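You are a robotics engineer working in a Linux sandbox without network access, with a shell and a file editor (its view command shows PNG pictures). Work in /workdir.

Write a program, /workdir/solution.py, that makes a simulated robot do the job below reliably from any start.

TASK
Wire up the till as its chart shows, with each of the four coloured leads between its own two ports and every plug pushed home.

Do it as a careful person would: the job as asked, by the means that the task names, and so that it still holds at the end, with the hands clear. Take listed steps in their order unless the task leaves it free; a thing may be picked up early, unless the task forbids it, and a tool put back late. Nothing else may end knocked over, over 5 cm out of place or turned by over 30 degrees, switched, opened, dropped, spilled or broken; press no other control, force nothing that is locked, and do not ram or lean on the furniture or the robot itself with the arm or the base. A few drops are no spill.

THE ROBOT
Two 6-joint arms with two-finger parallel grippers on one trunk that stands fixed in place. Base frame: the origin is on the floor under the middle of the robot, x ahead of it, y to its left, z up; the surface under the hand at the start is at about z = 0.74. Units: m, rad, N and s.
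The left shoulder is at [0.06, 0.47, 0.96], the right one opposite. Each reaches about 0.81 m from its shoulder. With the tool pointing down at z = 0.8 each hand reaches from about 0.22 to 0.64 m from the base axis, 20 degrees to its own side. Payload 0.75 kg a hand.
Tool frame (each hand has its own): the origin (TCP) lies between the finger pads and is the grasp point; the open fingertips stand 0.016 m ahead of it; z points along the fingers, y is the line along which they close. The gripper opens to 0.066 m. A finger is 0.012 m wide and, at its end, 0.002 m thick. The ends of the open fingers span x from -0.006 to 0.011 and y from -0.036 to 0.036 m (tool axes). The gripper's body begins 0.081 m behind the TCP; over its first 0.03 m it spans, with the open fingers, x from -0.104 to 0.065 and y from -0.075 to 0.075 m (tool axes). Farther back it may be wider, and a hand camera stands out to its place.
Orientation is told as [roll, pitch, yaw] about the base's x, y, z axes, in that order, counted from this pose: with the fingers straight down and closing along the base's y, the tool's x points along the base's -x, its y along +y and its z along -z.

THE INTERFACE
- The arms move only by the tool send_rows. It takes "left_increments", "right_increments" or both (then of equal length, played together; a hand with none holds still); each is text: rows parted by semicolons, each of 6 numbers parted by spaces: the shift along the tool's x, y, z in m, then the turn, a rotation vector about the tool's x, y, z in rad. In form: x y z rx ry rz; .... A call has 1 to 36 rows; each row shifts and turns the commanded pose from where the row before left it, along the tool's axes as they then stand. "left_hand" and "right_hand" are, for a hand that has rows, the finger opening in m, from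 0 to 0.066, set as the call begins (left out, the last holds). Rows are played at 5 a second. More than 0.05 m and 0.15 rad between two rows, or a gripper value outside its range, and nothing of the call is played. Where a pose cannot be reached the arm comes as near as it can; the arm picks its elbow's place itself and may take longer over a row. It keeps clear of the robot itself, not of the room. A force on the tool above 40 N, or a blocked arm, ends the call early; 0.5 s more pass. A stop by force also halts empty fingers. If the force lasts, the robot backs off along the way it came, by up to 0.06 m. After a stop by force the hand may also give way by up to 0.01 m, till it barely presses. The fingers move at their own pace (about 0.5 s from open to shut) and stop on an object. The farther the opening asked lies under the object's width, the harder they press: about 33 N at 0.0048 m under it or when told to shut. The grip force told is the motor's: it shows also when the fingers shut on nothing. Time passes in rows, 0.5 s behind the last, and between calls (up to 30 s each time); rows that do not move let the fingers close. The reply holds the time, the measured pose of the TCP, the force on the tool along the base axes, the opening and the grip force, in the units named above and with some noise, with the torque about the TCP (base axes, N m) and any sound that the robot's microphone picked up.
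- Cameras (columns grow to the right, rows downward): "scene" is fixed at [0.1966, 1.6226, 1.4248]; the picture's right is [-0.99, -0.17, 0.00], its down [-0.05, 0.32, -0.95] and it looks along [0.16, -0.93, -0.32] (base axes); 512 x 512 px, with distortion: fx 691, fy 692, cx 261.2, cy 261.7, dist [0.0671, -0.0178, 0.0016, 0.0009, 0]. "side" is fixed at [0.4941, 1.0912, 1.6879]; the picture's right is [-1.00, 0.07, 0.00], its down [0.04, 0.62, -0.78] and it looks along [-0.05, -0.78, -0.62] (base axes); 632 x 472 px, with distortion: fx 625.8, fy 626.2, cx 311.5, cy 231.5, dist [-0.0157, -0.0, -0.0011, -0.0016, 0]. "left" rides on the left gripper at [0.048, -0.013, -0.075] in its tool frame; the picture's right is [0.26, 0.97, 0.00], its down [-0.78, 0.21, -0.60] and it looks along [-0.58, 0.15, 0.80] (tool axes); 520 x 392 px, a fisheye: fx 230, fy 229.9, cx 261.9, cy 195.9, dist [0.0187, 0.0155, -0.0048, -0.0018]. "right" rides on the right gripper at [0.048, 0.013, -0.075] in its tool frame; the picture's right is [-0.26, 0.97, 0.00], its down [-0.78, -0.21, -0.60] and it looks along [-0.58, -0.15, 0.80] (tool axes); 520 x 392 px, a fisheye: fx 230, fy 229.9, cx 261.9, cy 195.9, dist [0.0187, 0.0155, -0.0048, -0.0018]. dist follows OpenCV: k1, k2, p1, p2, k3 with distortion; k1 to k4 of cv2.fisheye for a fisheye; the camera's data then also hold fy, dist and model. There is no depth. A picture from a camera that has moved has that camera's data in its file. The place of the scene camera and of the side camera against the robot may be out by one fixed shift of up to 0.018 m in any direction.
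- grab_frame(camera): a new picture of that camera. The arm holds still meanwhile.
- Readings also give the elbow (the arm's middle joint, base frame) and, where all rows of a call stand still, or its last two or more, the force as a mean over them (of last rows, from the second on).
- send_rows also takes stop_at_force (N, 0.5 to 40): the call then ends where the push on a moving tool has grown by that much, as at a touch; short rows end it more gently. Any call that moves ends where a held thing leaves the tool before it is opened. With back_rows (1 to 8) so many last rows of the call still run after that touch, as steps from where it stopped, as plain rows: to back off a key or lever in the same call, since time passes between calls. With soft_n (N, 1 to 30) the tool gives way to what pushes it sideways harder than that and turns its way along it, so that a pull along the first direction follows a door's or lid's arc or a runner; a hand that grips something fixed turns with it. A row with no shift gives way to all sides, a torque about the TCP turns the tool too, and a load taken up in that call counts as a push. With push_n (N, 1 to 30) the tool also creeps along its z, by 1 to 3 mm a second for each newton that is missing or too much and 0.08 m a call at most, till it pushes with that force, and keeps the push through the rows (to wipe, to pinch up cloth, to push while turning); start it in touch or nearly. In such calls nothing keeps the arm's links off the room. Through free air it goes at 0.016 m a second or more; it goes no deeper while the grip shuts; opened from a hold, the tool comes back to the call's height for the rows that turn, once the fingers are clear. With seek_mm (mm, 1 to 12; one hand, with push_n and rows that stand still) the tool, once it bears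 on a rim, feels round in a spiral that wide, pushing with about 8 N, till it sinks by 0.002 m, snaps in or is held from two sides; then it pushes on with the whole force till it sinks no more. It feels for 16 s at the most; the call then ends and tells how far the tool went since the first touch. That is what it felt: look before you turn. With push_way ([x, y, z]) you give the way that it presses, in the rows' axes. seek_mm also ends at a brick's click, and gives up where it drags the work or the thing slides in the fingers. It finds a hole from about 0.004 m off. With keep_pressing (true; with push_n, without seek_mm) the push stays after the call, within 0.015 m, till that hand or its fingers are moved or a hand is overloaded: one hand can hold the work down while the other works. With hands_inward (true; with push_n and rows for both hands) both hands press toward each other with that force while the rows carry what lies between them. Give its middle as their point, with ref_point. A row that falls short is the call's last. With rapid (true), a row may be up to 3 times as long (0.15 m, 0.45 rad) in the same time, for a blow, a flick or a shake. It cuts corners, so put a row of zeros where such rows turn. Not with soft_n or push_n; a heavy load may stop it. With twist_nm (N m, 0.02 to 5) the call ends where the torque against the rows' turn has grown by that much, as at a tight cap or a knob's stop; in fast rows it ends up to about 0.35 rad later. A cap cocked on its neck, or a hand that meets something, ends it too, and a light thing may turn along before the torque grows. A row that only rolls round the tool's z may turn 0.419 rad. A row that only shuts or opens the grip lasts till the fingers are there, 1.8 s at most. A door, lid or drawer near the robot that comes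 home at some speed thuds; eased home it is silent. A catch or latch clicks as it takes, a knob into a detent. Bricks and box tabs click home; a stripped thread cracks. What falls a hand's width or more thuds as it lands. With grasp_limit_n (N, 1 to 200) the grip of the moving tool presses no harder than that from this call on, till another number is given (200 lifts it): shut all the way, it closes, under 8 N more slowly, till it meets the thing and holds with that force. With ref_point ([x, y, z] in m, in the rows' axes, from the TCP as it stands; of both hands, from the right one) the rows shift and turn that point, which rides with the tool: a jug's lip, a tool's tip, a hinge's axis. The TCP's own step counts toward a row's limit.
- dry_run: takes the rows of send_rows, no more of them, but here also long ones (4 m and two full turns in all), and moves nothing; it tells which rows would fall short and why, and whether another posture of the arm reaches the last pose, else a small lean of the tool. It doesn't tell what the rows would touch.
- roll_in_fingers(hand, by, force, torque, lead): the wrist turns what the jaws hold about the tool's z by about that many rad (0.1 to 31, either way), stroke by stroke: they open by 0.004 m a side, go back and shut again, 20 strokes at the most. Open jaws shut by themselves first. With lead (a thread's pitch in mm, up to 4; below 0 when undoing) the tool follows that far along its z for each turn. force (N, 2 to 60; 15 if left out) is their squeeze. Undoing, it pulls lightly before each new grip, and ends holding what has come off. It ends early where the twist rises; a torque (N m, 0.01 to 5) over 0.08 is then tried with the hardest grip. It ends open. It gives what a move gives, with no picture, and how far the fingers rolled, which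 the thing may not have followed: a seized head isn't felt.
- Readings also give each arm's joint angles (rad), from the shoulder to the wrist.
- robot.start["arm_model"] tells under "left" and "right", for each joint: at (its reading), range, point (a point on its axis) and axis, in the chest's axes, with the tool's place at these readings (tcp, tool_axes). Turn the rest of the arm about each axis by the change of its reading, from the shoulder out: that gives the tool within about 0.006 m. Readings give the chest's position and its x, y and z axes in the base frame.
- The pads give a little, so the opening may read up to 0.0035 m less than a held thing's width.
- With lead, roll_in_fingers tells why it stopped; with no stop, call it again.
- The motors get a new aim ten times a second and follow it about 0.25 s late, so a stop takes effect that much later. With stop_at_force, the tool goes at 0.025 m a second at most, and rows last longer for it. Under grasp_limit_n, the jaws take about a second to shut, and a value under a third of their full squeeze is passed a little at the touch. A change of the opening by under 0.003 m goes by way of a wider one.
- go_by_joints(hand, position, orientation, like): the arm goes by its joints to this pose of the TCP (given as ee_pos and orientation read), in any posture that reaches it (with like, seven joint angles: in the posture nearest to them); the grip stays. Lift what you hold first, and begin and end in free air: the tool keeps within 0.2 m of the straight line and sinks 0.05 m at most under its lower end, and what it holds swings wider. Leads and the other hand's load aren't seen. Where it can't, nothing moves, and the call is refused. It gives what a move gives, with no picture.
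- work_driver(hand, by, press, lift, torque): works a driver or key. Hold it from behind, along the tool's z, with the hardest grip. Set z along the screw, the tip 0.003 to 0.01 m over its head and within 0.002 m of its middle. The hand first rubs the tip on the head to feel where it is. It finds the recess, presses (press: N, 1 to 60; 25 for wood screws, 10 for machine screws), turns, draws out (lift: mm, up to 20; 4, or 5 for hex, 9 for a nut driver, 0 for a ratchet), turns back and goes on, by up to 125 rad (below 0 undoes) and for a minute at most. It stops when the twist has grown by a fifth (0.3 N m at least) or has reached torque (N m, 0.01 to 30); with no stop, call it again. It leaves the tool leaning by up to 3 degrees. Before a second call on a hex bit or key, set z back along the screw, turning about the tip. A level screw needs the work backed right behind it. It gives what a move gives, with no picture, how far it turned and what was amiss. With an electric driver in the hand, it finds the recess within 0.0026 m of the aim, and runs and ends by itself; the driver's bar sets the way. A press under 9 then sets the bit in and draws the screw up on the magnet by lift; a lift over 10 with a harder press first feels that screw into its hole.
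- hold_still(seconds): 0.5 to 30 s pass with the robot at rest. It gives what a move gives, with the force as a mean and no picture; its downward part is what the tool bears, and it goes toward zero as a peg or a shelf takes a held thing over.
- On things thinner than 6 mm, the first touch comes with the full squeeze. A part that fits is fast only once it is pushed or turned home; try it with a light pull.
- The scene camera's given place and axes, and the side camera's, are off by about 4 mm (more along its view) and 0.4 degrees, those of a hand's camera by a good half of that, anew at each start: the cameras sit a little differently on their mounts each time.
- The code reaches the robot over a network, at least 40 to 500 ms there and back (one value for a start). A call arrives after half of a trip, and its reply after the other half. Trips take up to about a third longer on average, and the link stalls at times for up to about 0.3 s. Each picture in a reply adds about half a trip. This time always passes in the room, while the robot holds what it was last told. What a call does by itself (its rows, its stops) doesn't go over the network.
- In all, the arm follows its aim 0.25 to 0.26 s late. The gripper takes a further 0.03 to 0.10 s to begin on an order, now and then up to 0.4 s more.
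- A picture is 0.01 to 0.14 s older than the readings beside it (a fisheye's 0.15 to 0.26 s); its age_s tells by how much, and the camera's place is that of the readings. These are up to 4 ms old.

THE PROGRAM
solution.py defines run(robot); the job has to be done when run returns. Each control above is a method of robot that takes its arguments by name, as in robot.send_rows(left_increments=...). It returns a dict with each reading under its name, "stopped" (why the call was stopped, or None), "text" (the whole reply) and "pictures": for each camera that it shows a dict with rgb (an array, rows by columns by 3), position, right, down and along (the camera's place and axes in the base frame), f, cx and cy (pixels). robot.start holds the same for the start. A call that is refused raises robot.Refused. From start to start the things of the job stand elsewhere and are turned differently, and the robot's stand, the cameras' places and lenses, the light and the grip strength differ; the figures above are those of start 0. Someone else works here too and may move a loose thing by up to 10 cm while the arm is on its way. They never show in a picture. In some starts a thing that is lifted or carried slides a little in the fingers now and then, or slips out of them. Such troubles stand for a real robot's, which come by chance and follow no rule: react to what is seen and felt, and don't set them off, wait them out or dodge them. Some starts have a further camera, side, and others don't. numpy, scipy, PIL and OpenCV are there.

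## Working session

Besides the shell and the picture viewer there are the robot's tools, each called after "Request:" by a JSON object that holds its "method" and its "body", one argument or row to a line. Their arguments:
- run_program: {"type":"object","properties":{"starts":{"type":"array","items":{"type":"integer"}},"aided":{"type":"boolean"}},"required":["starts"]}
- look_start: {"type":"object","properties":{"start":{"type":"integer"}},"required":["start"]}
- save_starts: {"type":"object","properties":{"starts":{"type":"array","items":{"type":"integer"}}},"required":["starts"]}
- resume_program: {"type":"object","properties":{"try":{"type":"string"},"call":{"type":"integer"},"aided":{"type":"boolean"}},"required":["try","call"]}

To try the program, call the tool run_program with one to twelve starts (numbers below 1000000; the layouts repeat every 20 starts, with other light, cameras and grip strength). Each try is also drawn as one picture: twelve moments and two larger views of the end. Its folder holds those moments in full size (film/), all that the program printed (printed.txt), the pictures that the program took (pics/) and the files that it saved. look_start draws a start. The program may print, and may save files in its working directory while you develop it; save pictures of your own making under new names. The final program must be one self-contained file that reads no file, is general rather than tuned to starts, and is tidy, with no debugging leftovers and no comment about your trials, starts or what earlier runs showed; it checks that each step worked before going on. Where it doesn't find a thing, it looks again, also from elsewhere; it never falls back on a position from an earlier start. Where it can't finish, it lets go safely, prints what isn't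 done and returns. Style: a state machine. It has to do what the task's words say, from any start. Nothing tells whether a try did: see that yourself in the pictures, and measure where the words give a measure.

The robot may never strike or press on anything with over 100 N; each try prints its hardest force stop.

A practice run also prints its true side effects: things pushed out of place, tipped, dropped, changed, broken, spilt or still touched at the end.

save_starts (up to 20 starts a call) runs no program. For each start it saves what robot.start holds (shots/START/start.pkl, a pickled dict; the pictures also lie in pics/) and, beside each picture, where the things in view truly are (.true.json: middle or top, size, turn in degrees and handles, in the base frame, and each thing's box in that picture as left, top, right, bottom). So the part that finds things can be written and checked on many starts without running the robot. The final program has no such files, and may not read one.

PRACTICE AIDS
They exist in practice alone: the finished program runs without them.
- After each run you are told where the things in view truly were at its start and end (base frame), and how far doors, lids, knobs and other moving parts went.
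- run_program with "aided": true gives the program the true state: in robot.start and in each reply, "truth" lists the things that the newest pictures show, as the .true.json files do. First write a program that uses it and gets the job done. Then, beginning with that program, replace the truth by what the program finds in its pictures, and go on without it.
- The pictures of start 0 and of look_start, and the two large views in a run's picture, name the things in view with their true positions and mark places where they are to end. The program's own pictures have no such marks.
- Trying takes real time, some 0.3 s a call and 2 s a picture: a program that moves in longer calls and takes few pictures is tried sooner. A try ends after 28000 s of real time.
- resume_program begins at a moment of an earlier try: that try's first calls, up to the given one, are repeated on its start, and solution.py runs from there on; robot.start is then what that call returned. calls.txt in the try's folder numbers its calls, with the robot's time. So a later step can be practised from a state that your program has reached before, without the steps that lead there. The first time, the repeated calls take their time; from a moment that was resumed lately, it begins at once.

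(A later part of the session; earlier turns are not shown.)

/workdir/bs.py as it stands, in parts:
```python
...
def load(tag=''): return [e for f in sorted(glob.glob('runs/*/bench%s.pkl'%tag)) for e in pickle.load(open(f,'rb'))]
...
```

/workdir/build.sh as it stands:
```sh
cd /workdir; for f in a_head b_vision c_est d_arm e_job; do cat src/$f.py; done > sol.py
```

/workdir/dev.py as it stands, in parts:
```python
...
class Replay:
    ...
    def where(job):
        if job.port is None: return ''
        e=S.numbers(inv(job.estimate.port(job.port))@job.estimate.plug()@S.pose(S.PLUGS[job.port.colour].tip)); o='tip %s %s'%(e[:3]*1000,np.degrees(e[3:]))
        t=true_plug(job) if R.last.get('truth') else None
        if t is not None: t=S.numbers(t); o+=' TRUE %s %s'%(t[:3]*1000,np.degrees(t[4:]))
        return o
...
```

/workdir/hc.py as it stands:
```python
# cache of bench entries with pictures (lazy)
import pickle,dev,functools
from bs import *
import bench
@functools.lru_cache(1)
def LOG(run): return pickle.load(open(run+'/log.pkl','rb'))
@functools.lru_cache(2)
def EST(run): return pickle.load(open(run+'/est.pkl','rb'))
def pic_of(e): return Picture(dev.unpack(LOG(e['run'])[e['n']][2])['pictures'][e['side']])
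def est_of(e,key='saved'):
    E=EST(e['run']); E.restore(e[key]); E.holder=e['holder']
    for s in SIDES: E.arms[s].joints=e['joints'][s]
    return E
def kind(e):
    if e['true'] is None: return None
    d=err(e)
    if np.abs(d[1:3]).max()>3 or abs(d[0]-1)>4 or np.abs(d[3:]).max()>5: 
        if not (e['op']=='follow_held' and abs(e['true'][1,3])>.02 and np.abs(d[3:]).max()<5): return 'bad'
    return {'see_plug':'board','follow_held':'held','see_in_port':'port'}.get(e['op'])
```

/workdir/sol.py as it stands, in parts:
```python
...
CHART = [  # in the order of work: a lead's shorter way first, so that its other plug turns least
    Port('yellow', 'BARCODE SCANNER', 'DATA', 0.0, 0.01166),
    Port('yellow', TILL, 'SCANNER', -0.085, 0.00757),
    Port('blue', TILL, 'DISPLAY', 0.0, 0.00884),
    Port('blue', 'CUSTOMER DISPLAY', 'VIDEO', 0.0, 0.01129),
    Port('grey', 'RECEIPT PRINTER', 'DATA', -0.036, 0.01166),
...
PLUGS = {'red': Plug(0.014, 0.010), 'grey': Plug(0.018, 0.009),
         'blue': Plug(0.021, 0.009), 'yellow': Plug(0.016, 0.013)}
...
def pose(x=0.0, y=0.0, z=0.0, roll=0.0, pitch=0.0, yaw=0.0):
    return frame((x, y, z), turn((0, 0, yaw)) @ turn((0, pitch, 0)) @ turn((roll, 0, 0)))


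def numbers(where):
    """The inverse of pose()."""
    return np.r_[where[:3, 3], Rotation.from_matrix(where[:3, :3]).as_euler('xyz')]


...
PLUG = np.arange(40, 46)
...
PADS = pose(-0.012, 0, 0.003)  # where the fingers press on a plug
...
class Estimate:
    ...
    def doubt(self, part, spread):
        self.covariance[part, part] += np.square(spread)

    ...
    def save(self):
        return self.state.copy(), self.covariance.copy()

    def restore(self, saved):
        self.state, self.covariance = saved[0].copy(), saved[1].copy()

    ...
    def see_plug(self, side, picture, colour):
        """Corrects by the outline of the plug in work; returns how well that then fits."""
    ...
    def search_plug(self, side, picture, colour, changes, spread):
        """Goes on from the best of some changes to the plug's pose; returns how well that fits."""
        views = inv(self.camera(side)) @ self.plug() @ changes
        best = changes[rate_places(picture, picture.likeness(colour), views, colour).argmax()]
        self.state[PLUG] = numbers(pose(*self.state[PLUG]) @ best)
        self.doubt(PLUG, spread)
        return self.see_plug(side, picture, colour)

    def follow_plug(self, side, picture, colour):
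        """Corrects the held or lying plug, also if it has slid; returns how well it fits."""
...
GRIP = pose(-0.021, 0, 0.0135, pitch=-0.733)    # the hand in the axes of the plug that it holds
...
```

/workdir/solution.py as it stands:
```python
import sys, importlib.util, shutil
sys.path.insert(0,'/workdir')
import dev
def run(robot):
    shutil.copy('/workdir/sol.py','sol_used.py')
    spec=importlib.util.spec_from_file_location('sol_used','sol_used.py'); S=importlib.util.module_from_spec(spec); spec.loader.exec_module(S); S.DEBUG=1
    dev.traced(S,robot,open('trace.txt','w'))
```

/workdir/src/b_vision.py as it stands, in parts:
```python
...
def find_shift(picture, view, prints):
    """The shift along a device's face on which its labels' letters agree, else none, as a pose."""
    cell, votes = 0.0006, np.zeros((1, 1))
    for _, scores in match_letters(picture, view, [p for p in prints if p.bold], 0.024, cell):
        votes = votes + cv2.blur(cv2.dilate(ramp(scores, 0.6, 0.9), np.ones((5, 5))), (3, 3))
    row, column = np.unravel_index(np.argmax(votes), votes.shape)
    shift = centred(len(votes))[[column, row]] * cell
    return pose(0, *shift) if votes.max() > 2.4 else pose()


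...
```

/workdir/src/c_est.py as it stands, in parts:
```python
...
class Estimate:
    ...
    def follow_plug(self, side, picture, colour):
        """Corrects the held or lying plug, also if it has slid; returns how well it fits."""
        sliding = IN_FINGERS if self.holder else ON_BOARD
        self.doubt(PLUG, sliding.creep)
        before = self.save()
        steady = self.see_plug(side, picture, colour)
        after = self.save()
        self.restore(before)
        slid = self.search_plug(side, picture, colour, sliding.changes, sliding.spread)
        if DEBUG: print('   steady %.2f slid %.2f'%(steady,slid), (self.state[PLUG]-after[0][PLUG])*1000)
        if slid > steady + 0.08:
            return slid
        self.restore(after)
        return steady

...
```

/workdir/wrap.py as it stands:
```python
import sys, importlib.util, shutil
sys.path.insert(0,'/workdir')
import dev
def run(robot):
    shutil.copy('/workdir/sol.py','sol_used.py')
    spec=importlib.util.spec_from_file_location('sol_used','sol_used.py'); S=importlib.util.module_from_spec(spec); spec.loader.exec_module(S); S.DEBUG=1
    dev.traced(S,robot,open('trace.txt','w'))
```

View /workdir/v/a.png

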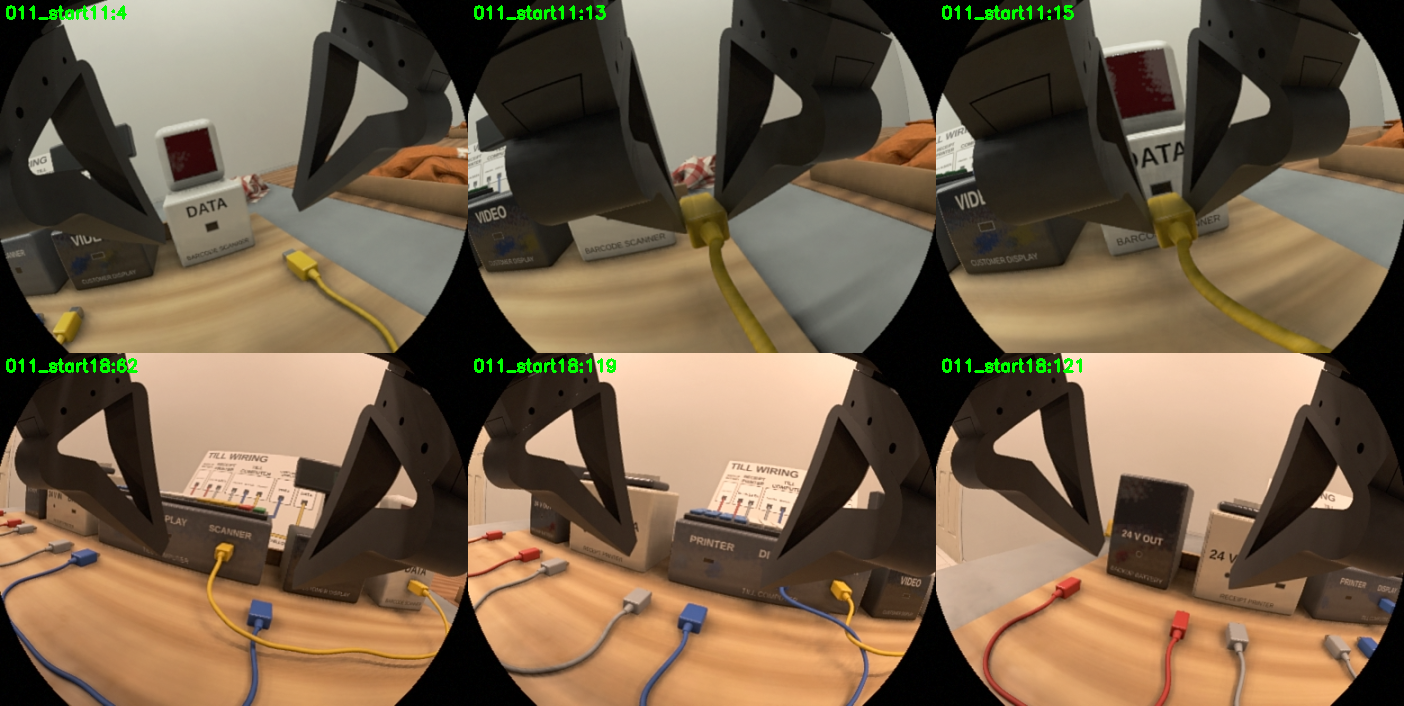

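```bash
cd /workdir && sed -i 's/if votes.max() > 2.4 else/if votes.max() > 1.6 else/' src/b_vision.py && sh build.sh && cat > t20.py <<'E'
from hc import *
B=[e for e in load() if e['op']=='follow_held' and kind(e)=='held' and abs(numbers(GRIP@pose(*e['own']))[4])<.1 and not e['run'].endswith('11')][int(sys.argv[1])::4]
rng=np.random.default_rng(int(sys.argv[1])); R={}
for e in B:
    pic=pic_of(e); col=CHART[e['port']].colour; own=pose(*e['own']); t=pose(PLUGS[col].tip)
    for k in range(2):
        E=est_of(e); sl=rng.uniform(-1,1,3)*(.004,.004,.35) if k else rng.uniform(-1,1,3)*(.002,.002,.12)
        E.state[PLUG]=numbers(own@PADS@pose(sl[0],0,sl[1],pitch=sl[2])@inv(PADS))
        r=E.follow_plug(e['side'],pic,col); d=numbers(inv(own@t)@pose(*E.state[PLUG])@t); R.setdefault((col,k),[]).append(np.r_[d[[0,2]]*1000,np.degrees(d[4]),r])
pickle.dump(R,open('/tmp/sl%s.pkl'%sys.argv[1],'wb'))
E
cat > t21.py <<'E'
from bs import *
A,B=[pickle.load(open('/tmp/sl%d.pkl'%i,'rb')) for i in(0,1)]
for k in sorted(A):
    X=np.abs(A[k]+B[k]); print(k,len(X),'x',np.percentile(X[:,0],[50,90,100]),'z',np.percentile(X[:,1],[50,90,100]),'pitch',np.percentile(X[:,2],[50,90,100]),'score %.2f'%X[:,3].min())
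E
export OMP_NUM_THREADS=1 OPENBLAS_NUM_THREADS=1; time (python3 t20.py 0 & python3 t20.py 1; wait); python3 t21.py
```

```text
('blue', 0) 43 x [0.3 1.1 1.8] z [0.2 0.8 3.2] pitch [0.6 2.7 5.8] score 0.47
('blue', 1) 43 x [0.2 0.5 0.8] z [0.1 0.3 1.8] pitch [0.2 0.8 2.6] score 0.52
('grey', 0) 48 x [0.4 1.3 1.8] z [0.3 1.3 3.6] pitch [0.5 4.5 7. ] score 0.41
('grey', 1) 48 x [0.2 2.  3. ] z [0.1 1.7 3.7] pitch [ 0.3  4.6 13.2] score 0.36
('red', 0) 39 x [0.4 1.3 1.9] z [0.3 1.  2.8] pitch [0.7 3.6 5.9] score 0.52
('red', 1) 39 x [0.3 0.8 4.2] z [0.1 0.5 2.3] pitch [0.3 1.7 8. ] score 0.57
('yellow', 0) 43 x [0.5 1.4 2.1] z [0.2 1.  2.3] pitch [0.9 3.  3.6] score 0.53
('yellow', 1) 43 x [0.3 1.3 3.7] z [0.1 0.5 6.7] pitch [0.5 1.6 9.9] score 0.44
real	1m42.288s
user	3m15.948s
sys	0m3.922s
```

```bash
cd /workdir && cat > t22.py <<'E'
from hc import *
B=[e for e in load() if e['op']=='follow_held' and kind(e)=='held' and abs(numbers(GRIP@pose(*e['own']))[4])<.1 and not e['run'].endswith('11')][int(sys.argv[1])::2]
rng=np.random.default_rng(int(sys.argv[1])); R=[]
for e in B:
    pic=pic_of(e); col=CHART[e['port']].colour; own=pose(*e['own']); t=pose(PLUGS[col].tip)
    for k in range(2):
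        E=est_of(e)
        if k: sl=rng.uniform(-1,1,3)*(.002,.002,.15); E.state[PLUG]=numbers(own@PADS@pose(sl[0],0,sl[1],pitch=sl[2])@inv(PADS))
        def d(): v=numbers(inv(own@t)@pose(*E.state[PLUG])@t); return np.r_[v[[0,2]]*1000,np.degrees(v[4])]
        E.doubt(PLUG,IN_FINGERS.creep); b=E.save(); s0=E.see_plug(e['side'],pic,col); d0=d(); E.restore(b); s1=E.search_plug(e['side'],pic,col,IN_FINGERS.changes,IN_FINGERS.spread)
        R.append(np.r_[list(PLUGS).index(col),k,s0,s1,d0,d()])
np.save('/tmp/sl%s.npy'%sys.argv[1],R)
E
export OMP_NUM_THREADS=1 OPENBLAS_NUM_THREADS=1; (python3 t22.py 0 & python3 t22.py 1; wait); python3 - <<'E'
import numpy as np
np.set_printoptions(precision=1,suppress=True)
X=np.r_[np.load('/tmp/sl0.npy'),np.load('/tmp/sl1.npy')]
for k in(0,1):
    Y=X[X[:,1]==k]
    for m in(-1,0,.02,.04,.06,.08):
        t=Y[:,3]>Y[:,2]+m; D=abs(np.where(t[:,None],Y[:,7:],Y[:,4:7])); print(k,m,t.sum(),len(Y),'z',np.percentile(D[:,1],[50,90,98,100]),'pitch',np.percentile(D[:,2],[50,90,98,100]))
E
```

```text
0 -1 345 345 z [0.1 0.4 1.  3.2] pitch [0.3 1.2 2.9 7.1]
0 0 189 345 z [0.  0.3 0.7 2.8] pitch [0.  0.9 2.3 7.1]
0 0.02 39 345 z [0.  0.  0.5 2.8] pitch [0.  0.  1.6 7.1]
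0 0.04 23 345 z [0.  0.  0.2 2.8] pitch [0.  0.  0.9 7.1]
0 0.06 13 345 z [0.  0.  0.1 2.8] pitch [0.  0.  0.9 7.1]
0 0.08 4 345 z [0. 0. 0. 0.] pitch [0. 0. 0. 0.]
1 -1 345 345 z [0.1 0.4 1.4 3.3] pitch [0.3 1.2 4.4 7. ]
1 0 287 345 z [0.1 0.6 1.4 3.3] pitch [0.4 1.7 4.4 7. ]
1 0.02 252 345 z [0.1 0.8 1.7 3.3] pitch [0.5 2.1 4.6 7.8]
1 0.04 220 345 z [0.2 0.8 2.4 4.5] pitch [0.6 2.4 5.6 9. ]
1 0.06 200 345 z [0.2 0.9 2.8 4.5] pitch [0.6 2.7 6.5 9. ]
1 0.08 181 345 z [0.2 1.1 2.8 4.5] pitch [0.6 3.1 6.6 9. ]
```

```bash
cd /workdir && sed -i 's/if slid > steady + 0.08:/if slid > steady + 0.03:/' src/c_est.py && sh build.sh && python3 -c "import sol" && cmp wrap.py solution.py
```

```text
(no output)
```

Request:
{"method": "run_program", "body": {
  "starts": [19,20,21,22,23,24,28,31,33,34,37,38],
  "aided": true
}}

```text
start 19: the program ran to its end; ended at 311 s after 221 calls; force stops 0; side effects: none; picture: runs/012_start19/film.png
truly, at the start (base frame, m): red lead middle [0.268, 0.23, 0.752]; red plug middle [0.357, 0.292, 0.756], turned -90.0 degrees; red plug middle [0.357, 0.168, 0.756], turned -90.0 degrees; grey lead middle [0.268, 0.05, 0.752]; grey plug middle [0.356, 0.112, 0.756], turned -90.0 degrees; grey plug middle [0.356, -0.012, 0.756], turned -90.0 degrees; blue lead middle [0.258, -0.18, 0.752]; blue plug middle [0.356, -0.07, 0.756], turned -90.0 degrees; blue plug middle [0.356, -0.29, 0.756], turned -90.0 degrees; yellow lead middle [0.258, -0.455, 0.752]; yellow plug middle [0.358, -0.345, 0.756], turned -90.0 degrees; yellow plug middle [0.358, -0.565, 0.756], turned -90.0 degrees; receipt printer middle [0.487, 0.09, 0.819], turned -90.0 degrees; till computer middle [0.487, -0.15, 0.798], turned -90.0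 degrees; till kit board middle [0.384, -0.135, 0.759], turned -90.0 degrees; backup battery middle [0.487, 0.24, 0.819], turned -90.0 degrees
truly, at the end (base frame, m): red lead middle [0.33, 0.183, 0.777]; red plug middle [0.418, 0.24, 0.791], turned -90.0 degrees; red plug middle [0.418, 0.126, 0.791], turned -90.0 degrees; grey lead middle [0.33, -0.006, 0.776]; grey plug middle [0.418, 0.054, 0.791], turned -90.0 degrees; grey plug middle [0.418, -0.065, 0.791], turned -90.0 degrees; blue lead middle [0.322, -0.26, 0.766]; blue plug middle [0.418, -0.15, 0.791], turned -90.0 degrees; blue plug middle [0.418, -0.37, 0.791], turned -90.0 degrees; yellow lead middle [0.329, -0.369, 0.773]; yellow plug middle [0.42, -0.235, 0.791], turned -90.0 degrees; yellow plug middle [0.42, -0.504, 0.791], turned -91.0 degrees; customer display middle [0.488, -0.37, 0.842], turned -90.0 degrees; barcode scanner middle [0.488, -0.505, 0.831], turned -90.0 degrees; backup battery middle [0.488, 0.24, 0.819], turned -90.0 degrees; till computer middle [0.488, -0.15, 0.798], turned -90.0 degrees
8 of 8 plugs are home.

start 20: the program ran to its end; ended at 425 s after 263 calls; force stops 0; side effects: none; picture: runs/012_start20/film.png
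truly, at the start (base frame, m): red lead middle [0.368, 0.33, 0.752]; red plug middle [0.457, 0.392, 0.756], turned -90.0 degrees; red plug middle [0.457, 0.268, 0.756], turned -90.0 degrees; grey lead middle [0.368, 0.15, 0.752]; grey plug middle [0.456, 0.212, 0.756], turned -90.0 degrees; grey plug middle [0.456, 0.088, 0.756], turned -90.0 degrees; blue lead middle [0.358, -0.08, 0.752]; blue plug middle [0.456, 0.03, 0.756], turned -90.0 degrees; blue plug middle [0.456, -0.19, 0.756], turned -90.0 degrees; yellow lead middle [0.358, -0.355, 0.752]; yellow plug middle [0.458, -0.245, 0.756], turned -90.0 degrees; yellow plug middle [0.458, -0.465, 0.756], turned -90.0 degrees; receipt printer middle [0.587, 0.19, 0.819], turned -90.0 degrees; till kit board middle [0.484, -0.035, 0.759], turned -90.0 degrees; till computer middle [0.587, -0.05, 0.798], turned -90.0 degrees; customer display middle [0.587, -0.27, 0.842], turned -90.0 degrees
truly, at the end (base frame, m): red lead middle [0.43, 0.283, 0.778]; red plug middle [0.519, 0.34, 0.791], turned -90.0 degrees; red plug middle [0.519, 0.226, 0.791], turned -90.0 degrees; grey lead middle [0.431, 0.094, 0.775]; grey plug middle [0.518, 0.154, 0.791], turned -90.0 degrees; grey plug middle [0.518, 0.035, 0.791], turned -90.0 degrees; blue lead middle [0.423, -0.16, 0.766]; blue plug middle [0.518, -0.05, 0.791], turned -90.0 degrees; blue plug middle [0.518, -0.27, 0.791], turned -90.0 degrees; yellow lead middle [0.43, -0.27, 0.774]; yellow plug middle [0.52, -0.135, 0.791], turned -90.0 degrees; yellow plug middle [0.52, -0.405, 0.791], turned -90.0 degrees; barcode scanner middle [0.589, -0.405, 0.831], turned -90.0 degrees; backup battery middle [0.589, 0.34, 0.819], turned -90.0 degrees; customer display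 middle [0.589, -0.27, 0.842], turned -90.0 degrees; receipt printer middle [0.589, 0.19, 0.819], turned -90.0 degrees
push_home: the tip is not in the port
push_home: the tip is not in the port
8 of 8 plugs are home.

start 21: the program ran to its end; ended at 318 s after 238 calls; force stops 0; side effects: none; picture: runs/012_start21/film.png
truly, at the start (base frame, m): red lead middle [0.318, 0.33, 0.752]; red plug middle [0.407, 0.392, 0.756], turned -90.0 degrees; red plug middle [0.407, 0.268, 0.756], turned -90.0 degrees; grey lead middle [0.318, 0.15, 0.752]; grey plug middle [0.406, 0.212, 0.756], turned -90.0 degrees; grey plug middle [0.406, 0.088, 0.756], turned -90.0 degrees; blue lead middle [0.308, -0.08, 0.752]; blue plug middle [0.406, 0.03, 0.756], turned -90.0 degrees; blue plug middle [0.406, -0.19, 0.756], turned -90.0 degrees; yellow lead middle [0.308, -0.355, 0.752]; yellow plug middle [0.408, -0.245, 0.756], turned -90.0 degrees; yellow plug middle [0.408, -0.465, 0.756], turned -90.0 degrees; receipt printer middle [0.537, 0.19, 0.819], turned -90.0 degrees; till computer middle [0.537, -0.05, 0.798], turned -90.0 degrees; till kit board middle [0.434, -0.035, 0.759], turned -90.0 degrees; customer display middle [0.537, -0.27, 0.842], turned -90.0 degrees
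truly, at the end (base frame, m): red lead middle [0.38, 0.283, 0.777]; red plug middle [0.468, 0.34, 0.791], turned -90.0 degrees; red plug middle [0.468, 0.226, 0.791], turned -90.0 degrees; grey lead middle [0.38, 0.094, 0.775]; grey plug middle [0.468, 0.154, 0.79], turned -90.0 degrees; grey plug middle [0.468, 0.035, 0.791], turned -90.0 degrees; blue lead middle [0.372, -0.16, 0.766]; blue plug middle [0.468, -0.05, 0.791], turned -90.0 degrees; blue plug middle [0.468, -0.27, 0.791], turned -90.0 degrees; yellow lead middle [0.38, -0.27, 0.774]; yellow plug middle [0.47, -0.135, 0.791], turned -90.0 degrees; yellow plug middle [0.47, -0.405, 0.791], turned -90.0 degrees; backup battery middle [0.538, 0.34, 0.819], turned -90.0 degrees; barcode scanner middle [0.538, -0.405, 0.831], turned -90.0 degrees; customer display middle [0.538, -0.27, 0.842], turned -90.0 degrees; receipt printer middle [0.538, 0.19, 0.819], turned -90.0 degrees
push_home: the tip is not in the port
8 of 8 plugs are home.

start 22: the program ran to its end; ended at 362 s after 255 calls; force stops 0; side effects: none; picture: runs/012_start22/film.png
truly, at the start (base frame, m): red lead middle [0.268, 0.28, 0.752]; red plug middle [0.357, 0.342, 0.756], turned -90.0 degrees; red plug middle [0.357, 0.218, 0.756], turned -90.0 degrees; grey lead middle [0.268, 0.1, 0.752]; grey plug middle [0.356, 0.162, 0.756], turned -90.0 degrees; grey plug middle [0.356, 0.038, 0.756], turned -90.0 degrees; blue lead middle [0.258, -0.13, 0.752]; blue plug middle [0.356, -0.02, 0.756], turned -90.0 degrees; blue plug middle [0.356, -0.24, 0.756], turned -90.0 degrees; yellow lead middle [0.258, -0.405, 0.752]; yellow plug middle [0.358, -0.295, 0.756], turned -90.0 degrees; yellow plug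 middle [0.358, -0.515, 0.756], turned -90.0 degrees; receipt printer middle [0.487, 0.14, 0.819], turned -90.0 degrees; till computer middle [0.487, -0.1, 0.798], turned -90.0 degrees; till kit board middle [0.384, -0.085, 0.759], turned -90.0 degrees; customer display middle [0.487, -0.32, 0.842], turned -90.0 degrees
truly, at the end (base frame, m): red lead middle [0.329, 0.234, 0.778]; red plug middle [0.417, 0.29, 0.791], turned -90.0 degrees; red plug middle [0.418, 0.176, 0.791], turned -90.0 degrees; grey lead middle [0.33, 0.045, 0.775]; grey plug middle [0.418, 0.104, 0.791], turned -90.0 degrees; grey plug middle [0.418, -0.015, 0.791], turned -90.0 degrees; blue lead middle [0.322, -0.209, 0.766]; blue plug middle [0.418, -0.1, 0.791], turned -90.0 degrees; blue plug middle [0.418, -0.32, 0.791], turned -90.0 degrees; yellow lead middle [0.329, -0.319, 0.774]; yellow plug middle [0.42, -0.185, 0.791], turned -90.0 degrees; yellow plug middle [0.42, -0.454, 0.791], turned -92.0 degrees; barcode scanner middle [0.488, -0.455, 0.831], turned -90.0 degrees; customer display middle [0.488, -0.32, 0.842], turned -90.0 degrees; backup battery middle [0.488, 0.29, 0.819], turned -90.0 degrees; receipt printer middle [0.488, 0.14, 0.819], turned -90.0 degrees
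push_home: the tip is not in the port
push_home: the tip is not in the port
8 of 8 plugs are home.

start 23: the program ran to its end; ended at 292 s after 215 calls; force stops 0; side effects: none; picture: runs/012_start23/film.png
truly, at the start (base frame, m): red lead middle [0.268, 0.33, 0.752]; red plug middle [0.357, 0.392, 0.756], turned -90.0 degrees; red plug middle [0.357, 0.268, 0.756], turned -90.0 degrees; grey lead middle [0.268, 0.15, 0.752]; grey plug middle [0.356, 0.212, 0.756], turned -90.0 degrees; grey plug middle [0.356, 0.088, 0.756], turned -90.0 degrees; blue lead middle [0.258, -0.08, 0.752]; blue plug middle [0.356, 0.03, 0.756], turned -90.0 degrees; blue plug middle [0.356, -0.19, 0.756], turned -90.0 degrees; yellow lead middle [0.258, -0.355, 0.752]; yellow plug middle [0.358, -0.245, 0.756], turned -90.0 degrees; yellow plug middle [0.358, -0.465, 0.756], turned -90.0 degrees; receipt printer middle [0.487, 0.19, 0.819], turned -90.0 degrees; backup battery middle [0.487, 0.34, 0.819], turned -90.0 degrees; customer display middle [0.487, -0.27, 0.842], turned -90.0 degrees; till computer middle [0.487, -0.05, 0.798], turned -90.0 degrees
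truly, at the end (base frame, m): red lead middle [0.329, 0.283, 0.777]; red plug middle [0.417, 0.34, 0.791], turned -90.0 degrees; red plug middle [0.418, 0.226, 0.791], turned -90.0 degrees; grey lead middle [0.33, 0.094, 0.773]; grey plug middle [0.417, 0.154, 0.79], turned -90.0 degrees; grey plug middle [0.417, 0.035, 0.791], turned -90.0 degrees; blue lead middle [0.322, -0.159, 0.766]; blue plug middle [0.417, -0.05, 0.791], turned -90.0 degrees; blue plug middle [0.418, -0.27, 0.791], turned -90.0 degrees; yellow lead middle [0.329, -0.27, 0.774]; yellow plug middle [0.419, -0.135, 0.791], turned -90.0 degrees; yellow plug middle [0.42, -0.405, 0.791], turned -90.0 degrees; backup battery middle [0.488, 0.34, 0.819], turned -90.0 degrees; barcode scanner middle [0.488, -0.405, 0.831], turned -90.0 degrees; customer display middle [0.488, -0.27, 0.842], turned -90.0 degrees; receipt printer middle [0.488, 0.19, 0.819], turned -90.0 degrees
8 of 8 plugs are home.

start 24: the program ran to its end; ended at 377 s after 260 calls; force stops 0; side effects: none; picture: runs/012_start24/film.png
truly, at the start (base frame, m): red lead middle [0.367, 0.213, 0.752]; red plug middle [0.456, 0.275, 0.756], turned -90.0 degrees; red plug middle [0.456, 0.151, 0.756], turned -90.0 degrees; grey lead middle [0.368, 0.033, 0.752]; grey plug middle [0.456, 0.095, 0.756], turned -90.0 degrees; grey plug middle [0.457, -0.029, 0.756], turned -90.0 degrees; blue lead middle [0.359, -0.197, 0.752]; blue plug middle [0.457, -0.087, 0.756], turned -90.0 degrees; blue plug middle [0.458, -0.307, 0.756], turned -90.0 degrees; yellow lead middle [0.36, -0.473, 0.752]; yellow plug middle [0.46, -0.362, 0.756], turned -90.0 degrees; yellow plug middle [0.461, -0.582, 0.756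], turned -90.0 degrees; till kit board middle [0.485, -0.152, 0.759], turned -90.0 degrees; till computer middle [0.588, -0.167, 0.798], turned -90.0 degrees; receipt printer middle [0.587, 0.073, 0.819], turned -90.0 degrees; customer display middle [0.589, -0.387, 0.842], turned -90.0 degrees
truly, at the end (base frame, m): red lead middle [0.429, 0.166, 0.778]; red plug middle [0.517, 0.223, 0.791], turned -89.0 degrees; red plug middle [0.518, 0.11, 0.791], turned -90.0 degrees; grey lead middle [0.43, -0.022, 0.775]; grey plug middle [0.518, 0.038, 0.79], turned -90.0 degrees; grey plug middle [0.518, -0.082, 0.791], turned -90.0 degrees; blue lead middle [0.424, -0.277, 0.766]; blue plug middle [0.518, -0.167, 0.791], turned -90.0 degrees; blue plug middle [0.519, -0.387, 0.791], turned -90.0 degrees; yellow lead middle [0.431, -0.388, 0.774]; yellow plug middle [0.521, -0.252, 0.791], turned -88.0 degrees; yellow plug middle [0.522, -0.522, 0.791], turned -90.0 degrees; customer display middle [0.59, -0.387, 0.842], turned -90.0 degrees; barcode scanner middle [0.591, -0.521, 0.831], turned -90.0 degrees; backup battery middle [0.588, 0.223, 0.819], turned -90.0 degrees; till kit board middle [0.486, -0.152, 0.759], turned -90.0 degrees
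push_home: the tip is not in the port
push_home: the tip is not in the port
8 of 8 plugs are home.

start 28: the program ran to its end; ended at 447 s after 282 calls; force stops 0; side effects: none; picture: runs/012_start28/film.png
truly, at the start (base frame, m): red lead middle [0.318, 0.33, 0.752]; red plug middle [0.407, 0.392, 0.756], turned -90.0 degrees; red plug middle [0.407, 0.268, 0.756], turned -90.0 degrees; grey lead middle [0.318, 0.15, 0.752]; grey plug middle [0.406, 0.212, 0.756], turned -90.0 degrees; grey plug middle [0.406, 0.088, 0.756], turned -90.0 degrees; blue lead middle [0.308, -0.08, 0.752]; blue plug middle [0.406, 0.03, 0.756], turned -90.0 degrees; blue plug middle [0.406, -0.19, 0.756], turned -90.0 degrees; yellow lead middle [0.308, -0.355, 0.752]; yellow plug middle [0.408, -0.245, 0.756], turned -90.0 degrees; yellow plug middle [0.408, -0.465, 0.756], turned -90.0 degrees; receipt printer middle [0.537, 0.19, 0.819], turned -90.0 degrees; backup battery middle [0.537, 0.34, 0.819], turned -90.0 degrees; till kit board middle [0.434, -0.035, 0.759], turned -90.0 degrees; till computer middle [0.537, -0.05, 0.798], turned -90.0 degrees
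truly, at the end (base frame, m): red lead middle [0.38, 0.284, 0.776]; red plug middle [0.468, 0.34, 0.791], turned -90.0 degrees; red plug middle [0.469, 0.227, 0.791], turned -90.0 degrees; grey lead middle [0.38, 0.095, 0.774]; grey plug middle [0.468, 0.155, 0.79], turned -91.0 degrees; grey plug middle [0.468, 0.035, 0.791], turned -90.0 degrees; blue lead middle [0.372, -0.16, 0.766]; blue plug middle [0.468, -0.05, 0.791], turned -90.0 degrees; blue plug middle [0.468, -0.27, 0.791], turned -90.0 degrees; yellow lead middle [0.38, -0.27, 0.773]; yellow plug middle [0.47, -0.135, 0.791], turned -90.0 degrees; yellow plug middle [0.47, -0.405, 0.791], turned -91.0 degrees; barcode scanner middle [0.539, -0.405, 0.831], turned -90.0 degrees; backup battery middle [0.539, 0.34, 0.819], turned -90.0 degrees; customer display middle [0.539, -0.27, 0.842], turned -90.0 degrees; receipt printer middle [0.539, 0.191, 0.819], turned -90.0 degrees
push_home: the tip is not in the port
push_home: the tip is not in the port
push_home: the tip is not in the port
8 of 8 plugs are home.

start 31: the program ran to its end; ended at 569 s after 370 calls; force stops 0; side effects: none; picture: runs/012_start31/film.png
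truly, at the start (base frame, m): red lead middle [0.368, 0.33, 0.752]; red plug middle [0.457, 0.392, 0.756], turned -90.0 degrees; red plug middle [0.457, 0.268, 0.756], turned -90.0 degrees; grey lead middle [0.368, 0.15, 0.752]; grey plug middle [0.456, 0.212, 0.756], turned -90.0 degrees; grey plug middle [0.456, 0.088, 0.756], turned -90.0 degrees; blue lead middle [0.358, -0.08, 0.752]; blue plug middle [0.456, 0.03, 0.756], turned -90.0 degrees; blue plug middle [0.456, -0.19, 0.756], turned -90.0 degrees; yellow lead middle [0.358, -0.355, 0.752]; yellow plug middle [0.458, -0.245, 0.756], turned -90.0 degrees; yellow plug middle [0.458, -0.465, 0.756], turned -90.0 degrees; till kit board middle [0.484, -0.035, 0.759], turned -90.0 degrees; till computer middle [0.587, -0.05, 0.798], turned -90.0 degrees; receipt printer middle [0.587, 0.19, 0.819], turned -90.0 degrees; customer display middle [0.587, -0.27, 0.842], turned -90.0 degrees
truly, at the end (base frame, m): red lead middle [0.43, 0.283, 0.778]; red plug middle [0.519, 0.34, 0.792], turned -90.0 degrees; red plug middle [0.519, 0.226, 0.791], turned -90.0 degrees; grey lead middle [0.431, 0.095, 0.775]; grey plug middle [0.518, 0.154, 0.791], turned -90.0 degrees; grey plug middle [0.519, 0.035, 0.791], turned -90.0 degrees; blue lead middle [0.423, -0.159, 0.766]; blue plug middle [0.518, -0.049, 0.791], turned -90.0 degrees; blue plug middle [0.518, -0.27, 0.791], turned -90.0 degrees; yellow lead middle [0.43, -0.269, 0.773]; yellow plug middle [0.52, -0.135, 0.791], turned -89.0 degrees; yellow plug middle [0.52, -0.405, 0.791], turned -91.0 degrees; backup battery middle [0.589, 0.34, 0.819], turned -90.0 degrees; barcode scanner middle [0.589, -0.405, 0.831], turned -90.0 degrees; customer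 display middle [0.589, -0.27, 0.842], turned -90.0 degrees; receipt printer middle [0.589, 0.19, 0.819], turned -90.0 degrees
push_home: the tip is not in the port
push_home: the tip is not in the port
push_home: the tip is not in the port
push_home: the tip is not in the port
push_home: the tip is not in the port
push_home: the tip is not in the port
8 of 8 plugs are home.

start 33: the program ran to its end; ended at 341 s after 243 calls; force stops 0; side effects: none; picture: runs/012_start33/film.png
truly, at the start (base frame, m): red lead middle [0.266, 0.312, 0.752]; red plug middle [0.354, 0.375, 0.756], turned -89.0 degrees; red plug middle [0.356, 0.251, 0.756], turned -89.0 degrees; grey lead middle [0.268, 0.132, 0.752]; grey plug middle [0.356, 0.195, 0.756], turned -89.0 degrees; grey plug middle [0.358, 0.071, 0.756], turned -89.0 degrees; blue lead middle [0.262, -0.098, 0.752]; blue plug middle [0.359, 0.013, 0.756], turned -89.0 degrees; blue plug middle [0.362, -0.207, 0.756], turned -89.0 degrees; yellow lead middle [0.265, -0.373, 0.752]; yellow plug middle [0.365, -0.262, 0.756], turned -89.0 degrees; yellow plug middle [0.368, -0.482, 0.756], turned -89.0 degrees; receipt printer middle [0.487, 0.175, 0.819], turned -89.0 degrees; backup battery middle [0.485, 0.325, 0.819], turned -89.0 degrees; till computer middle [0.49, -0.065, 0.798], turned -89.0 degrees; customer display middle [0.493, -0.285, 0.842], turned -89.0 degrees
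truly, at the end (base frame, m): red lead middle [0.329, 0.266, 0.778]; red plug middle [0.416, 0.324, 0.791], turned -89.0 degrees; red plug middle [0.418, 0.21, 0.791], turned -89.0 degrees; grey lead middle [0.331, 0.078, 0.776]; grey plug middle [0.418, 0.138, 0.791], turned -89.0 degrees; grey plug middle [0.42, 0.019, 0.791], turned -89.0 degrees; blue lead middle [0.327, -0.176, 0.766]; blue plug middle [0.421, -0.066, 0.791], turned -89.0 degrees; blue plug middle [0.424, -0.286, 0.791], turned -89.0 degrees; yellow lead middle [0.336, -0.287, 0.774]; yellow plug middle [0.424, -0.151, 0.791], turned -89.0 degrees; yellow plug middle [0.428, -0.421, 0.791], turned -90.0 degrees; backup battery middle [0.487, 0.325, 0.819], turned -89.0 degrees; barcode scanner middle [0.497, -0.42, 0.831], turned -89.0 degrees; customer display middle [0.495, -0.285, 0.842], turned -89.0 degrees; receipt printer middle [0.488, 0.175, 0.819], turned -89.0 degrees
push_home: the tip is not in the port
8 of 8 plugs are home.

start 34: the program ran to its end; ended at 324 s after 218 calls; force stops 0; side effects: none; picture: runs/012_start34/film.png
truly, at the start (base frame, m): red lead middle [0.368, 0.33, 0.752]; red plug middle [0.457, 0.392, 0.756], turned -90.0 degrees; red plug middle [0.457, 0.268, 0.756], turned -90.0 degrees; grey lead middle [0.368, 0.15, 0.752]; grey plug middle [0.456, 0.212, 0.756], turned -90.0 degrees; grey plug middle [0.456, 0.088, 0.756], turned -90.0 degrees; blue lead middle [0.358, -0.08, 0.752]; blue plug middle [0.456, 0.03, 0.756], turned -90.0 degrees; blue plug middle [0.456, -0.19, 0.756], turned -90.0 degrees; yellow lead middle [0.358, -0.355, 0.752]; yellow plug middle [0.458, -0.245, 0.756], turned -90.0 degrees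; yellow plug middle [0.458, -0.465, 0.756], turned -90.0 degrees; receipt printer middle [0.587, 0.19, 0.819], turned -90.0 degrees; till kit board middle [0.484, -0.035, 0.759], turned -90.0 degrees; till computer middle [0.587, -0.05, 0.798], turned -90.0 degrees; customer display middle [0.587, -0.27, 0.842], turned -90.0 degrees
truly, at the end (base frame, m): red lead middle [0.43, 0.283, 0.777]; red plug middle [0.518, 0.34, 0.791], turned -90.0 degrees; red plug middle [0.518, 0.226, 0.791], turned -90.0 degrees; grey lead middle [0.43, 0.095, 0.774]; grey plug middle [0.518, 0.154, 0.79], turned -90.0 degrees; grey plug middle [0.518, 0.035, 0.791], turned -90.0 degrees; blue lead middle [0.422, -0.16, 0.766]; blue plug middle [0.517, -0.05, 0.791], turned -90.0 degrees; blue plug middle [0.518, -0.27, 0.791], turned -90.0 degrees; yellow lead middle [0.429, -0.27, 0.773]; yellow plug middle [0.52, -0.136, 0.791], turned -89.0 degrees; yellow plug middle [0.52, -0.405, 0.791], turned -91.0 degrees; barcode scanner middle [0.588, -0.405, 0.831], turned -90.0 degrees; backup battery middle [0.588, 0.34, 0.819], turned -90.0 degrees; customer display middle [0.588, -0.27, 0.842], turned -90.0 degrees; receipt printer middle [0.588, 0.19, 0.819], turned -90.0 degrees
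8 of 8 plugs are home.

start 37: the program ran to its end; ended at 311 s after 234 calls; force stops 0; side effects: none; picture: runs/012_start37/film.png
truly, at the start (base frame, m): red lead middle [0.318, 0.33, 0.752]; red plug middle [0.407, 0.392, 0.756], turned -90.0 degrees; red plug middle [0.407, 0.268, 0.756], turned -90.0 degrees; grey lead middle [0.318, 0.15, 0.752]; grey plug middle [0.406, 0.212, 0.756], turned -90.0 degrees; grey plug middle [0.406, 0.088, 0.756], turned -90.0 degrees; blue lead middle [0.308, -0.08, 0.752]; blue plug middle [0.406, 0.03, 0.756], turned -90.0 degrees; blue plug middle [0.406, -0.19, 0.756], turned -90.0 degrees; yellow lead middle [0.308, -0.355, 0.752]; yellow plug middle [0.408, -0.245, 0.756], turned -90.0 degrees; yellow plug middle [0.408, -0.465, 0.756], turned -90.0 degrees; till kit board middle [0.434, -0.035, 0.759], turned -90.0 degrees; till computer middle [0.537, -0.05, 0.798], turned -90.0 degrees; customer display middle [0.537, -0.27, 0.842], turned -90.0 degrees; receipt printer middle [0.537, 0.19, 0.819], turned -90.0 degrees
truly, at the end (base frame, m): red lead middle [0.379, 0.284, 0.778]; red plug middle [0.467, 0.34, 0.791], turned -90.0 degrees; red plug middle [0.468, 0.227, 0.791], turned -90.0 degrees; grey lead middle [0.38, 0.095, 0.775]; grey plug middle [0.467, 0.155, 0.79], turned -90.0 degrees; grey plug middle [0.467, 0.035, 0.791], turned -90.0 degrees; blue lead middle [0.372, -0.159, 0.766]; blue plug middle [0.468, -0.05, 0.791], turned -90.0 degrees; blue plug middle [0.468, -0.27, 0.791], turned -90.0 degrees; yellow lead middle [0.379, -0.27, 0.774]; yellow plug middle [0.47, -0.135, 0.791], turned -90.0 degrees; yellow plug middle [0.47, -0.405, 0.791], turned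 -90.0 degrees; backup battery middle [0.538, 0.34, 0.819], turned -90.0 degrees; barcode scanner middle [0.538, -0.405, 0.831], turned -90.0 degrees; customer display middle [0.538, -0.27, 0.842], turned -90.0 degrees; receipt printer middle [0.538, 0.19, 0.819], turned -90.0 degrees
carry: the plug has slid too far in the fingers
8 of 8 plugs are home.

start 38: the program ran to its end; ended at 318 s after 231 calls; force stops 0; side effects: none; picture: runs/012_start38/film.png
truly, at the start (base frame, m): red lead middle [0.318, 0.38, 0.752]; red plug middle [0.407, 0.442, 0.756], turned -90.0 degrees; red plug middle [0.407, 0.318, 0.756], turned -90.0 degrees; grey lead middle [0.318, 0.2, 0.752]; grey plug middle [0.406, 0.262, 0.756], turned -90.0 degrees; grey plug middle [0.406, 0.138, 0.756], turned -90.0 degrees; blue lead middle [0.308, -0.03, 0.752]; blue plug middle [0.406, 0.08, 0.756], turned -90.0 degrees; blue plug middle [0.406, -0.14, 0.756], turned -90.0 degrees; yellow lead middle [0.308, -0.305, 0.752]; yellow plug middle [0.408, -0.195, 0.756], turned -90.0 degrees; yellow plug middle [0.408, -0.415, 0.756], turned -90.0 degrees; receipt printer middle [0.537, 0.24, 0.819], turned -90.0 degrees; customer display middle [0.537, -0.22, 0.842], turned -90.0 degrees; till computer middle [0.537, 0.0, 0.798], turned -90.0 degrees; till kit board middle [0.434, 0.015, 0.759], turned -90.0 degrees
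truly, at the end (base frame, m): red lead middle [0.379, 0.333, 0.779]; red plug middle [0.467, 0.39, 0.792], turned -89.0 degrees; red plug middle [0.468, 0.276, 0.791], turned -90.0 degrees; grey lead middle [0.38, 0.144, 0.778]; grey plug middle [0.468, 0.204, 0.791], turned -90.0 degrees; grey plug middle [0.467, 0.085, 0.792], turned -89.0 degrees; blue lead middle [0.372, -0.11, 0.766]; blue plug middle [0.468, 0.0, 0.791], turned -90.0 degrees; blue plug middle [0.468, -0.22, 0.791], turned -90.0 degrees; yellow lead middle [0.38, -0.22, 0.774]; yellow plug middle [0.47, -0.085, 0.791], turned -90.0 degrees; yellow plug middle [0.47, -0.355, 0.791], turned -90.0 degrees; backup battery middle [0.538, 0.39, 0.819], turned -90.0 degrees; barcode scanner middle [0.538, -0.355, 0.831], turned -90.0 degrees; receipt printer middle [0.538, 0.24, 0.819], turned -90.0 degrees; customer display middle [0.538, -0.22, 0.842], turned -90.0 degrees
8 of 8 plugs are home.
```

```bash
cd /workdir && cat > t14.py <<'E'
import re,glob,sys,numpy as np
for f in sorted(sum([glob.glob('runs/%s/trace.txt'%a) for a in sys.argv[1:]],[])):
    line=''
    for l in open(f):
        if '== inspect_port' in l: col=l.split()[5]; n=l.split()[0]; line=''
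        if '== push_home' in l: line+=' PUSH'
        m=re.search(r'press \[(.*?)\] tip \[(.*?)\] \[.*?\] TRUE \[(.*?)\] \[.*?\] F \[(.*?)\](.*)',l)
        if m:
            c,e,t,F=[np.array(x.split(),float) for x in m.groups()[:4]]
            if c[3]>3: line+=' |%.0f/%d e%.1f t%.1f F%.0f%s'%(c[0],c[3],e[0],t[0],-F[0],'*' if 'snap' in m.group(5) else '')
        m=re.search(r'follow_plug \S+ tip \[(.*?)\] \[.*?\] TRUE \[(.*?)\]',l)
        if m and line: line+=' (p%.1f)'%float(m.group(1).split()[0])
        if 'seat' in l: print(f[-12:-10],n,col[:3],line,'gap',l.split()[3]); line=''
        elif re.match(r'\w+: ',l) and line: print(f[-12:-10],n,col[:3],line,'XX'); line=''
E
python3 t14.py '012_*' | grep XX; echo; python3 t14.py 012_start2[13] 012_start31 | grep -v XX
```

```text
20 50 blu  |4/8 e4.0 t1.5 F12 (p3.1) PUSH |6/8 e5.0 t2.5 F14 XX
20 118 gre  |4/8 e3.4 t3.5 F13 (p3.5) PUSH |6/8 e5.0 t4.5 F16 XX
21 131 gre  |4/8 e4.3 t3.5 F13 (p3.8) PUSH |7/8 e4.6 t4.5 F16 XX
22 119 gre  |4/8 e3.3 t2.5 F13 (p2.3) |4/8 e4.1 t3.5 F12 (p3.0) PUSH |6/8 e4.2 t3.5 F12 XX
22 144 gre  |4/8 e4.7 t3.5 F14 PUSH |8/8 e5.5 t4.5 F16 XX
24 101 gre  |4/8 e3.4 t3.5 F14 (p3.1) PUSH |6/8 e4.6 t3.5 F16 XX
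24 124 gre  |4/8 e1.4 t0.5 F19 (p3.4) PUSH |6/8 e5.5 t0.4 F8 XX
28 99 gre  |4/8 e3.5 t3.5 F11 (p3.8) PUSH |7/8 e5.4 t4.5 F16 XX
28 121 gre  |4/8 e4.3 t4.5 F11 (p3.5) PUSH |6/8 e5.0 t5.5 F17 XX
28 143 gre  |4/8 e-2.2 t0.4 F24 (p-0.3) |4/8 e2.5 t3.5 F13 (p2.9) PUSH |6/8 e4.0 t4.5 F16 XX
31 130 gre  |4/8 e-0.3 t0.5 F20 (p-0.4) |4/8 e2.2 t3.5 F14 (p2.4) |4/8 e2.9 t4.5 F15 (p2.9) PUSH |6/8 e3.5 t4.5 F16 XX
31 157 gre  |4/8 e1.7 t2.5 F13 (p1.7) |4/8 e2.7 t3.5 F14 (p2.7) |4/8 e2.9 t4.5 F16 (p3.2) PUSH |6/8 e3.5 t4.5 F18 XX
31 183 gre  |4/8 e2.3 t4.5 F15 (p2.4) |4/8 e2.8 t4.5 F17 (p3.2) PUSH |6/8 e3.7 t5.5 F18 XX
31 208 gre  |4/8 e2.1 t3.5 F12 (p2.2) |4/8 e2.8 t4.5 F14 (p2.8) |4/8 e3.6 t5.5 F18 (p3.5) PUSH |6/8 e5.5 t7.5 F16 XX
31 236 gre  |4/8 e2.3 t3.5 F18 (p2.7) |4/8 e3.1 t4.5 F18 (p3.3) PUSH |6/8 e3.4 t4.5 F19 XX
31 285 red  |4/8 e3.7 t4.0 F10 (p4.1) PUSH |7/8 e5.2 t5.0 F14 XX
33 130 gre  |4/8 e4.1 t3.9 F11 (p4.4) PUSH |7/8 e4.9 t3.9 F10 XX

21 2 yel  |4/8 e6.2 t3.5 F10 PUSH |9/8 e9.6 t7.5 F12 |13/10 e12.1 t9.5 F18 |15/12 e15.3 t11.5 F15* |17/14 e16.3 t12.5 F21* gap -0.9
21 27 yel  |4/8 e6.1 t5.5 F9 PUSH |9/8 e9.2 t7.5 F14 |12/10 e12.6 t11.5 F14 |16/12 e14.5 t13.5 F21* |16/14 e15.0 t13.5 F23* gap -0.2
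21 51 blu  |4/8 e4.5 t2.5 F12 PUSH |8/8 e6.2 t4.5 F16 |9/10 e8.9 t6.5 F15 |12/12 e11.3 t8.5 F18* |13/14 e11.4 t8.5 F25* gap -0.4
21 81 blu  |4/8 e5.8 t3.5 F12 PUSH |9/8 e9.5 t6.5 F15 |12/10 e11.8 t8.5 F20* |13/12 e12.2 t9.5 F25* gap -0.0
21 103 gre  |4/8 e2.9 t4.5 F14 (p2.4) |4/8 e4.3 t4.5 F15 (p3.5) PUSH |6/8 e7.3 t8.5 F18* |9/10 e7.6 t8.5 F21* gap 0.8
21 151 gre  |4/8 e4.3 t4.5 F15 (p4.2) PUSH |7/8 e7.0 t6.5 F14 |10/10 e9.1 t8.5 F18* |11/12 e9.3 t8.5 F18* gap -0.3
21 175 red  |4/8 e5.4 t4.0 F10 PUSH |8/8 e8.5 t7.0 F15 |12/10 e10.8 t9.0 F20* |12/12 e11.1 t10.0 F24* gap -0.4
21 197 red  |4/8 e4.8 t4.0 F11 PUSH |8/8 e6.8 t6.0 F16 |10/10 e8.9 t8.0 F14 |12/12 e11.0 t10.0 F21* |12/14 e11.2 t10.0 F25* gap -1.0
23 2 yel  |4/8 e7.3 t5.5 F9 PUSH |10/8 e10.4 t8.5 F17 |13/10 e14.1 t12.5 F16* |16/12 e15.7 t12.5 F22* gap -0.5
23 24 yel  |4/8 e6.0 t5.5 F8 PUSH |9/8 e8.5 t7.5 F12 |12/10 e12.1 t11.5 F14* |14/12 e13.8 t13.5 F18* gap -0.5
23 47 blu  |4/8 e2.1 t0.5 F18 (p0.8) |4/8 e4.7 t3.5 F11 PUSH |8/8 e6.0 t4.5 F14 |9/10 e9.3 t8.5 F13* |11/12 e10.4 t9.5 F19* gap 0.2
23 73 blu  |4/8 e4.6 t3.5 F12 PUSH |8/8 e6.6 t4.5 F17 |10/10 e10.7 t8.5 F16* |12/12 e10.9 t8.5 F23* gap -0.1
23 96 gre  |4/8 e3.8 t0.5 F13 (p4.7) PUSH |8/8 e7.8 t2.4 F4 |11/10 e10.4 t5.4 F14 |13/12 e13.3 t8.4 F20* |15/14 e13.5 t8.4 F25* gap 2.1
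23 123 gre  |4/8 e4.6 t3.5 F15 PUSH |8/8 e9.2 t8.5 F15* |11/10 e9.5 t8.5 F22* gap 0.3
23 146 red  |4/8 e4.9 t2.0 F9 PUSH |8/8 e7.8 t5.0 F14 |11/10 e11.4 t9.0 F15* |13/12 e12.0 t9.0 F26* gap -0.5
23 172 red  |4/8 e4.9 t3.0 F8 PUSH |8/8 e7.2 t5.0 F15 |10/10 e10.5 t8.0 F14 |14/12 e12.3 t10.0 F20* |14/14 e12.6 t10.0 F25* gap -1.3
31 2 yel  |4/8 e5.0 t2.5 F9 PUSH |8/8 e8.2 t4.5 F9 |11/10 e10.1 t6.5 F13 |13/12 e11.5 t8.5 F19 |14/14 e13.4 t9.5 F17 |16/16 e16.0 t12.5 F21* |18/18 e16.2 t12.5 F28* gap -1.1
31 28 yel  |4/8 e6.9 t6.5 F9 PUSH |10/8 e9.4 t8.5 F16 |12/10 e12.7 t12.5 F14* |14/12 e14.1 t13.5 F20* gap -0.3
31 52 blu  |4/8 e2.1 t0.5 F19 (p0.8) |4/8 e4.6 t3.5 F13 PUSH |8/8 e5.8 t4.5 F15 |9/10 e9.3 t8.5 F14* |11/12 e10.2 t8.5 F21* gap 0.0
31 77 blu  |4/8 e4.6 t3.5 F12 PUSH |8/8 e6.8 t4.5 F18 |10/10 e9.8 t8.5 F15* |11/12 e11.0 t9.5 F23* gap -0.1
31 100 gre  |4/8 e2.4 t2.5 F12 (p2.3) |4/8 e4.2 t4.5 F15 (p4.0) PUSH |7/8 e7.5 t7.5 F12* |9/10 e8.6 t8.5 F20* gap 0.1
31 259 gre  |4/8 e2.7 t4.5 F18 (p2.8) |4/8 e5.0 t6.5 F17 PUSH |8/8 e8.5 t8.5 F18* |10/10 e8.6 t8.5 F26* gap -0.2
31 305 red  |4/8 e5.4 t4.0 F13 PUSH |8/8 e7.6 t5.9 F18 |11/10 e10.7 t7.9 F16* |12/12 e12.2 t8.9 F26* gap -0.4
31 329 red  |4/8 e4.2 t3.0 F9 (p3.9) PUSH |7/8 e5.8 t4.0 F14 |9/10 e9.0 t8.0 F15 |12/12 e11.3 t10.0 F25* |13/14 e11.4 t10.0 F27* gap -1.1
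```

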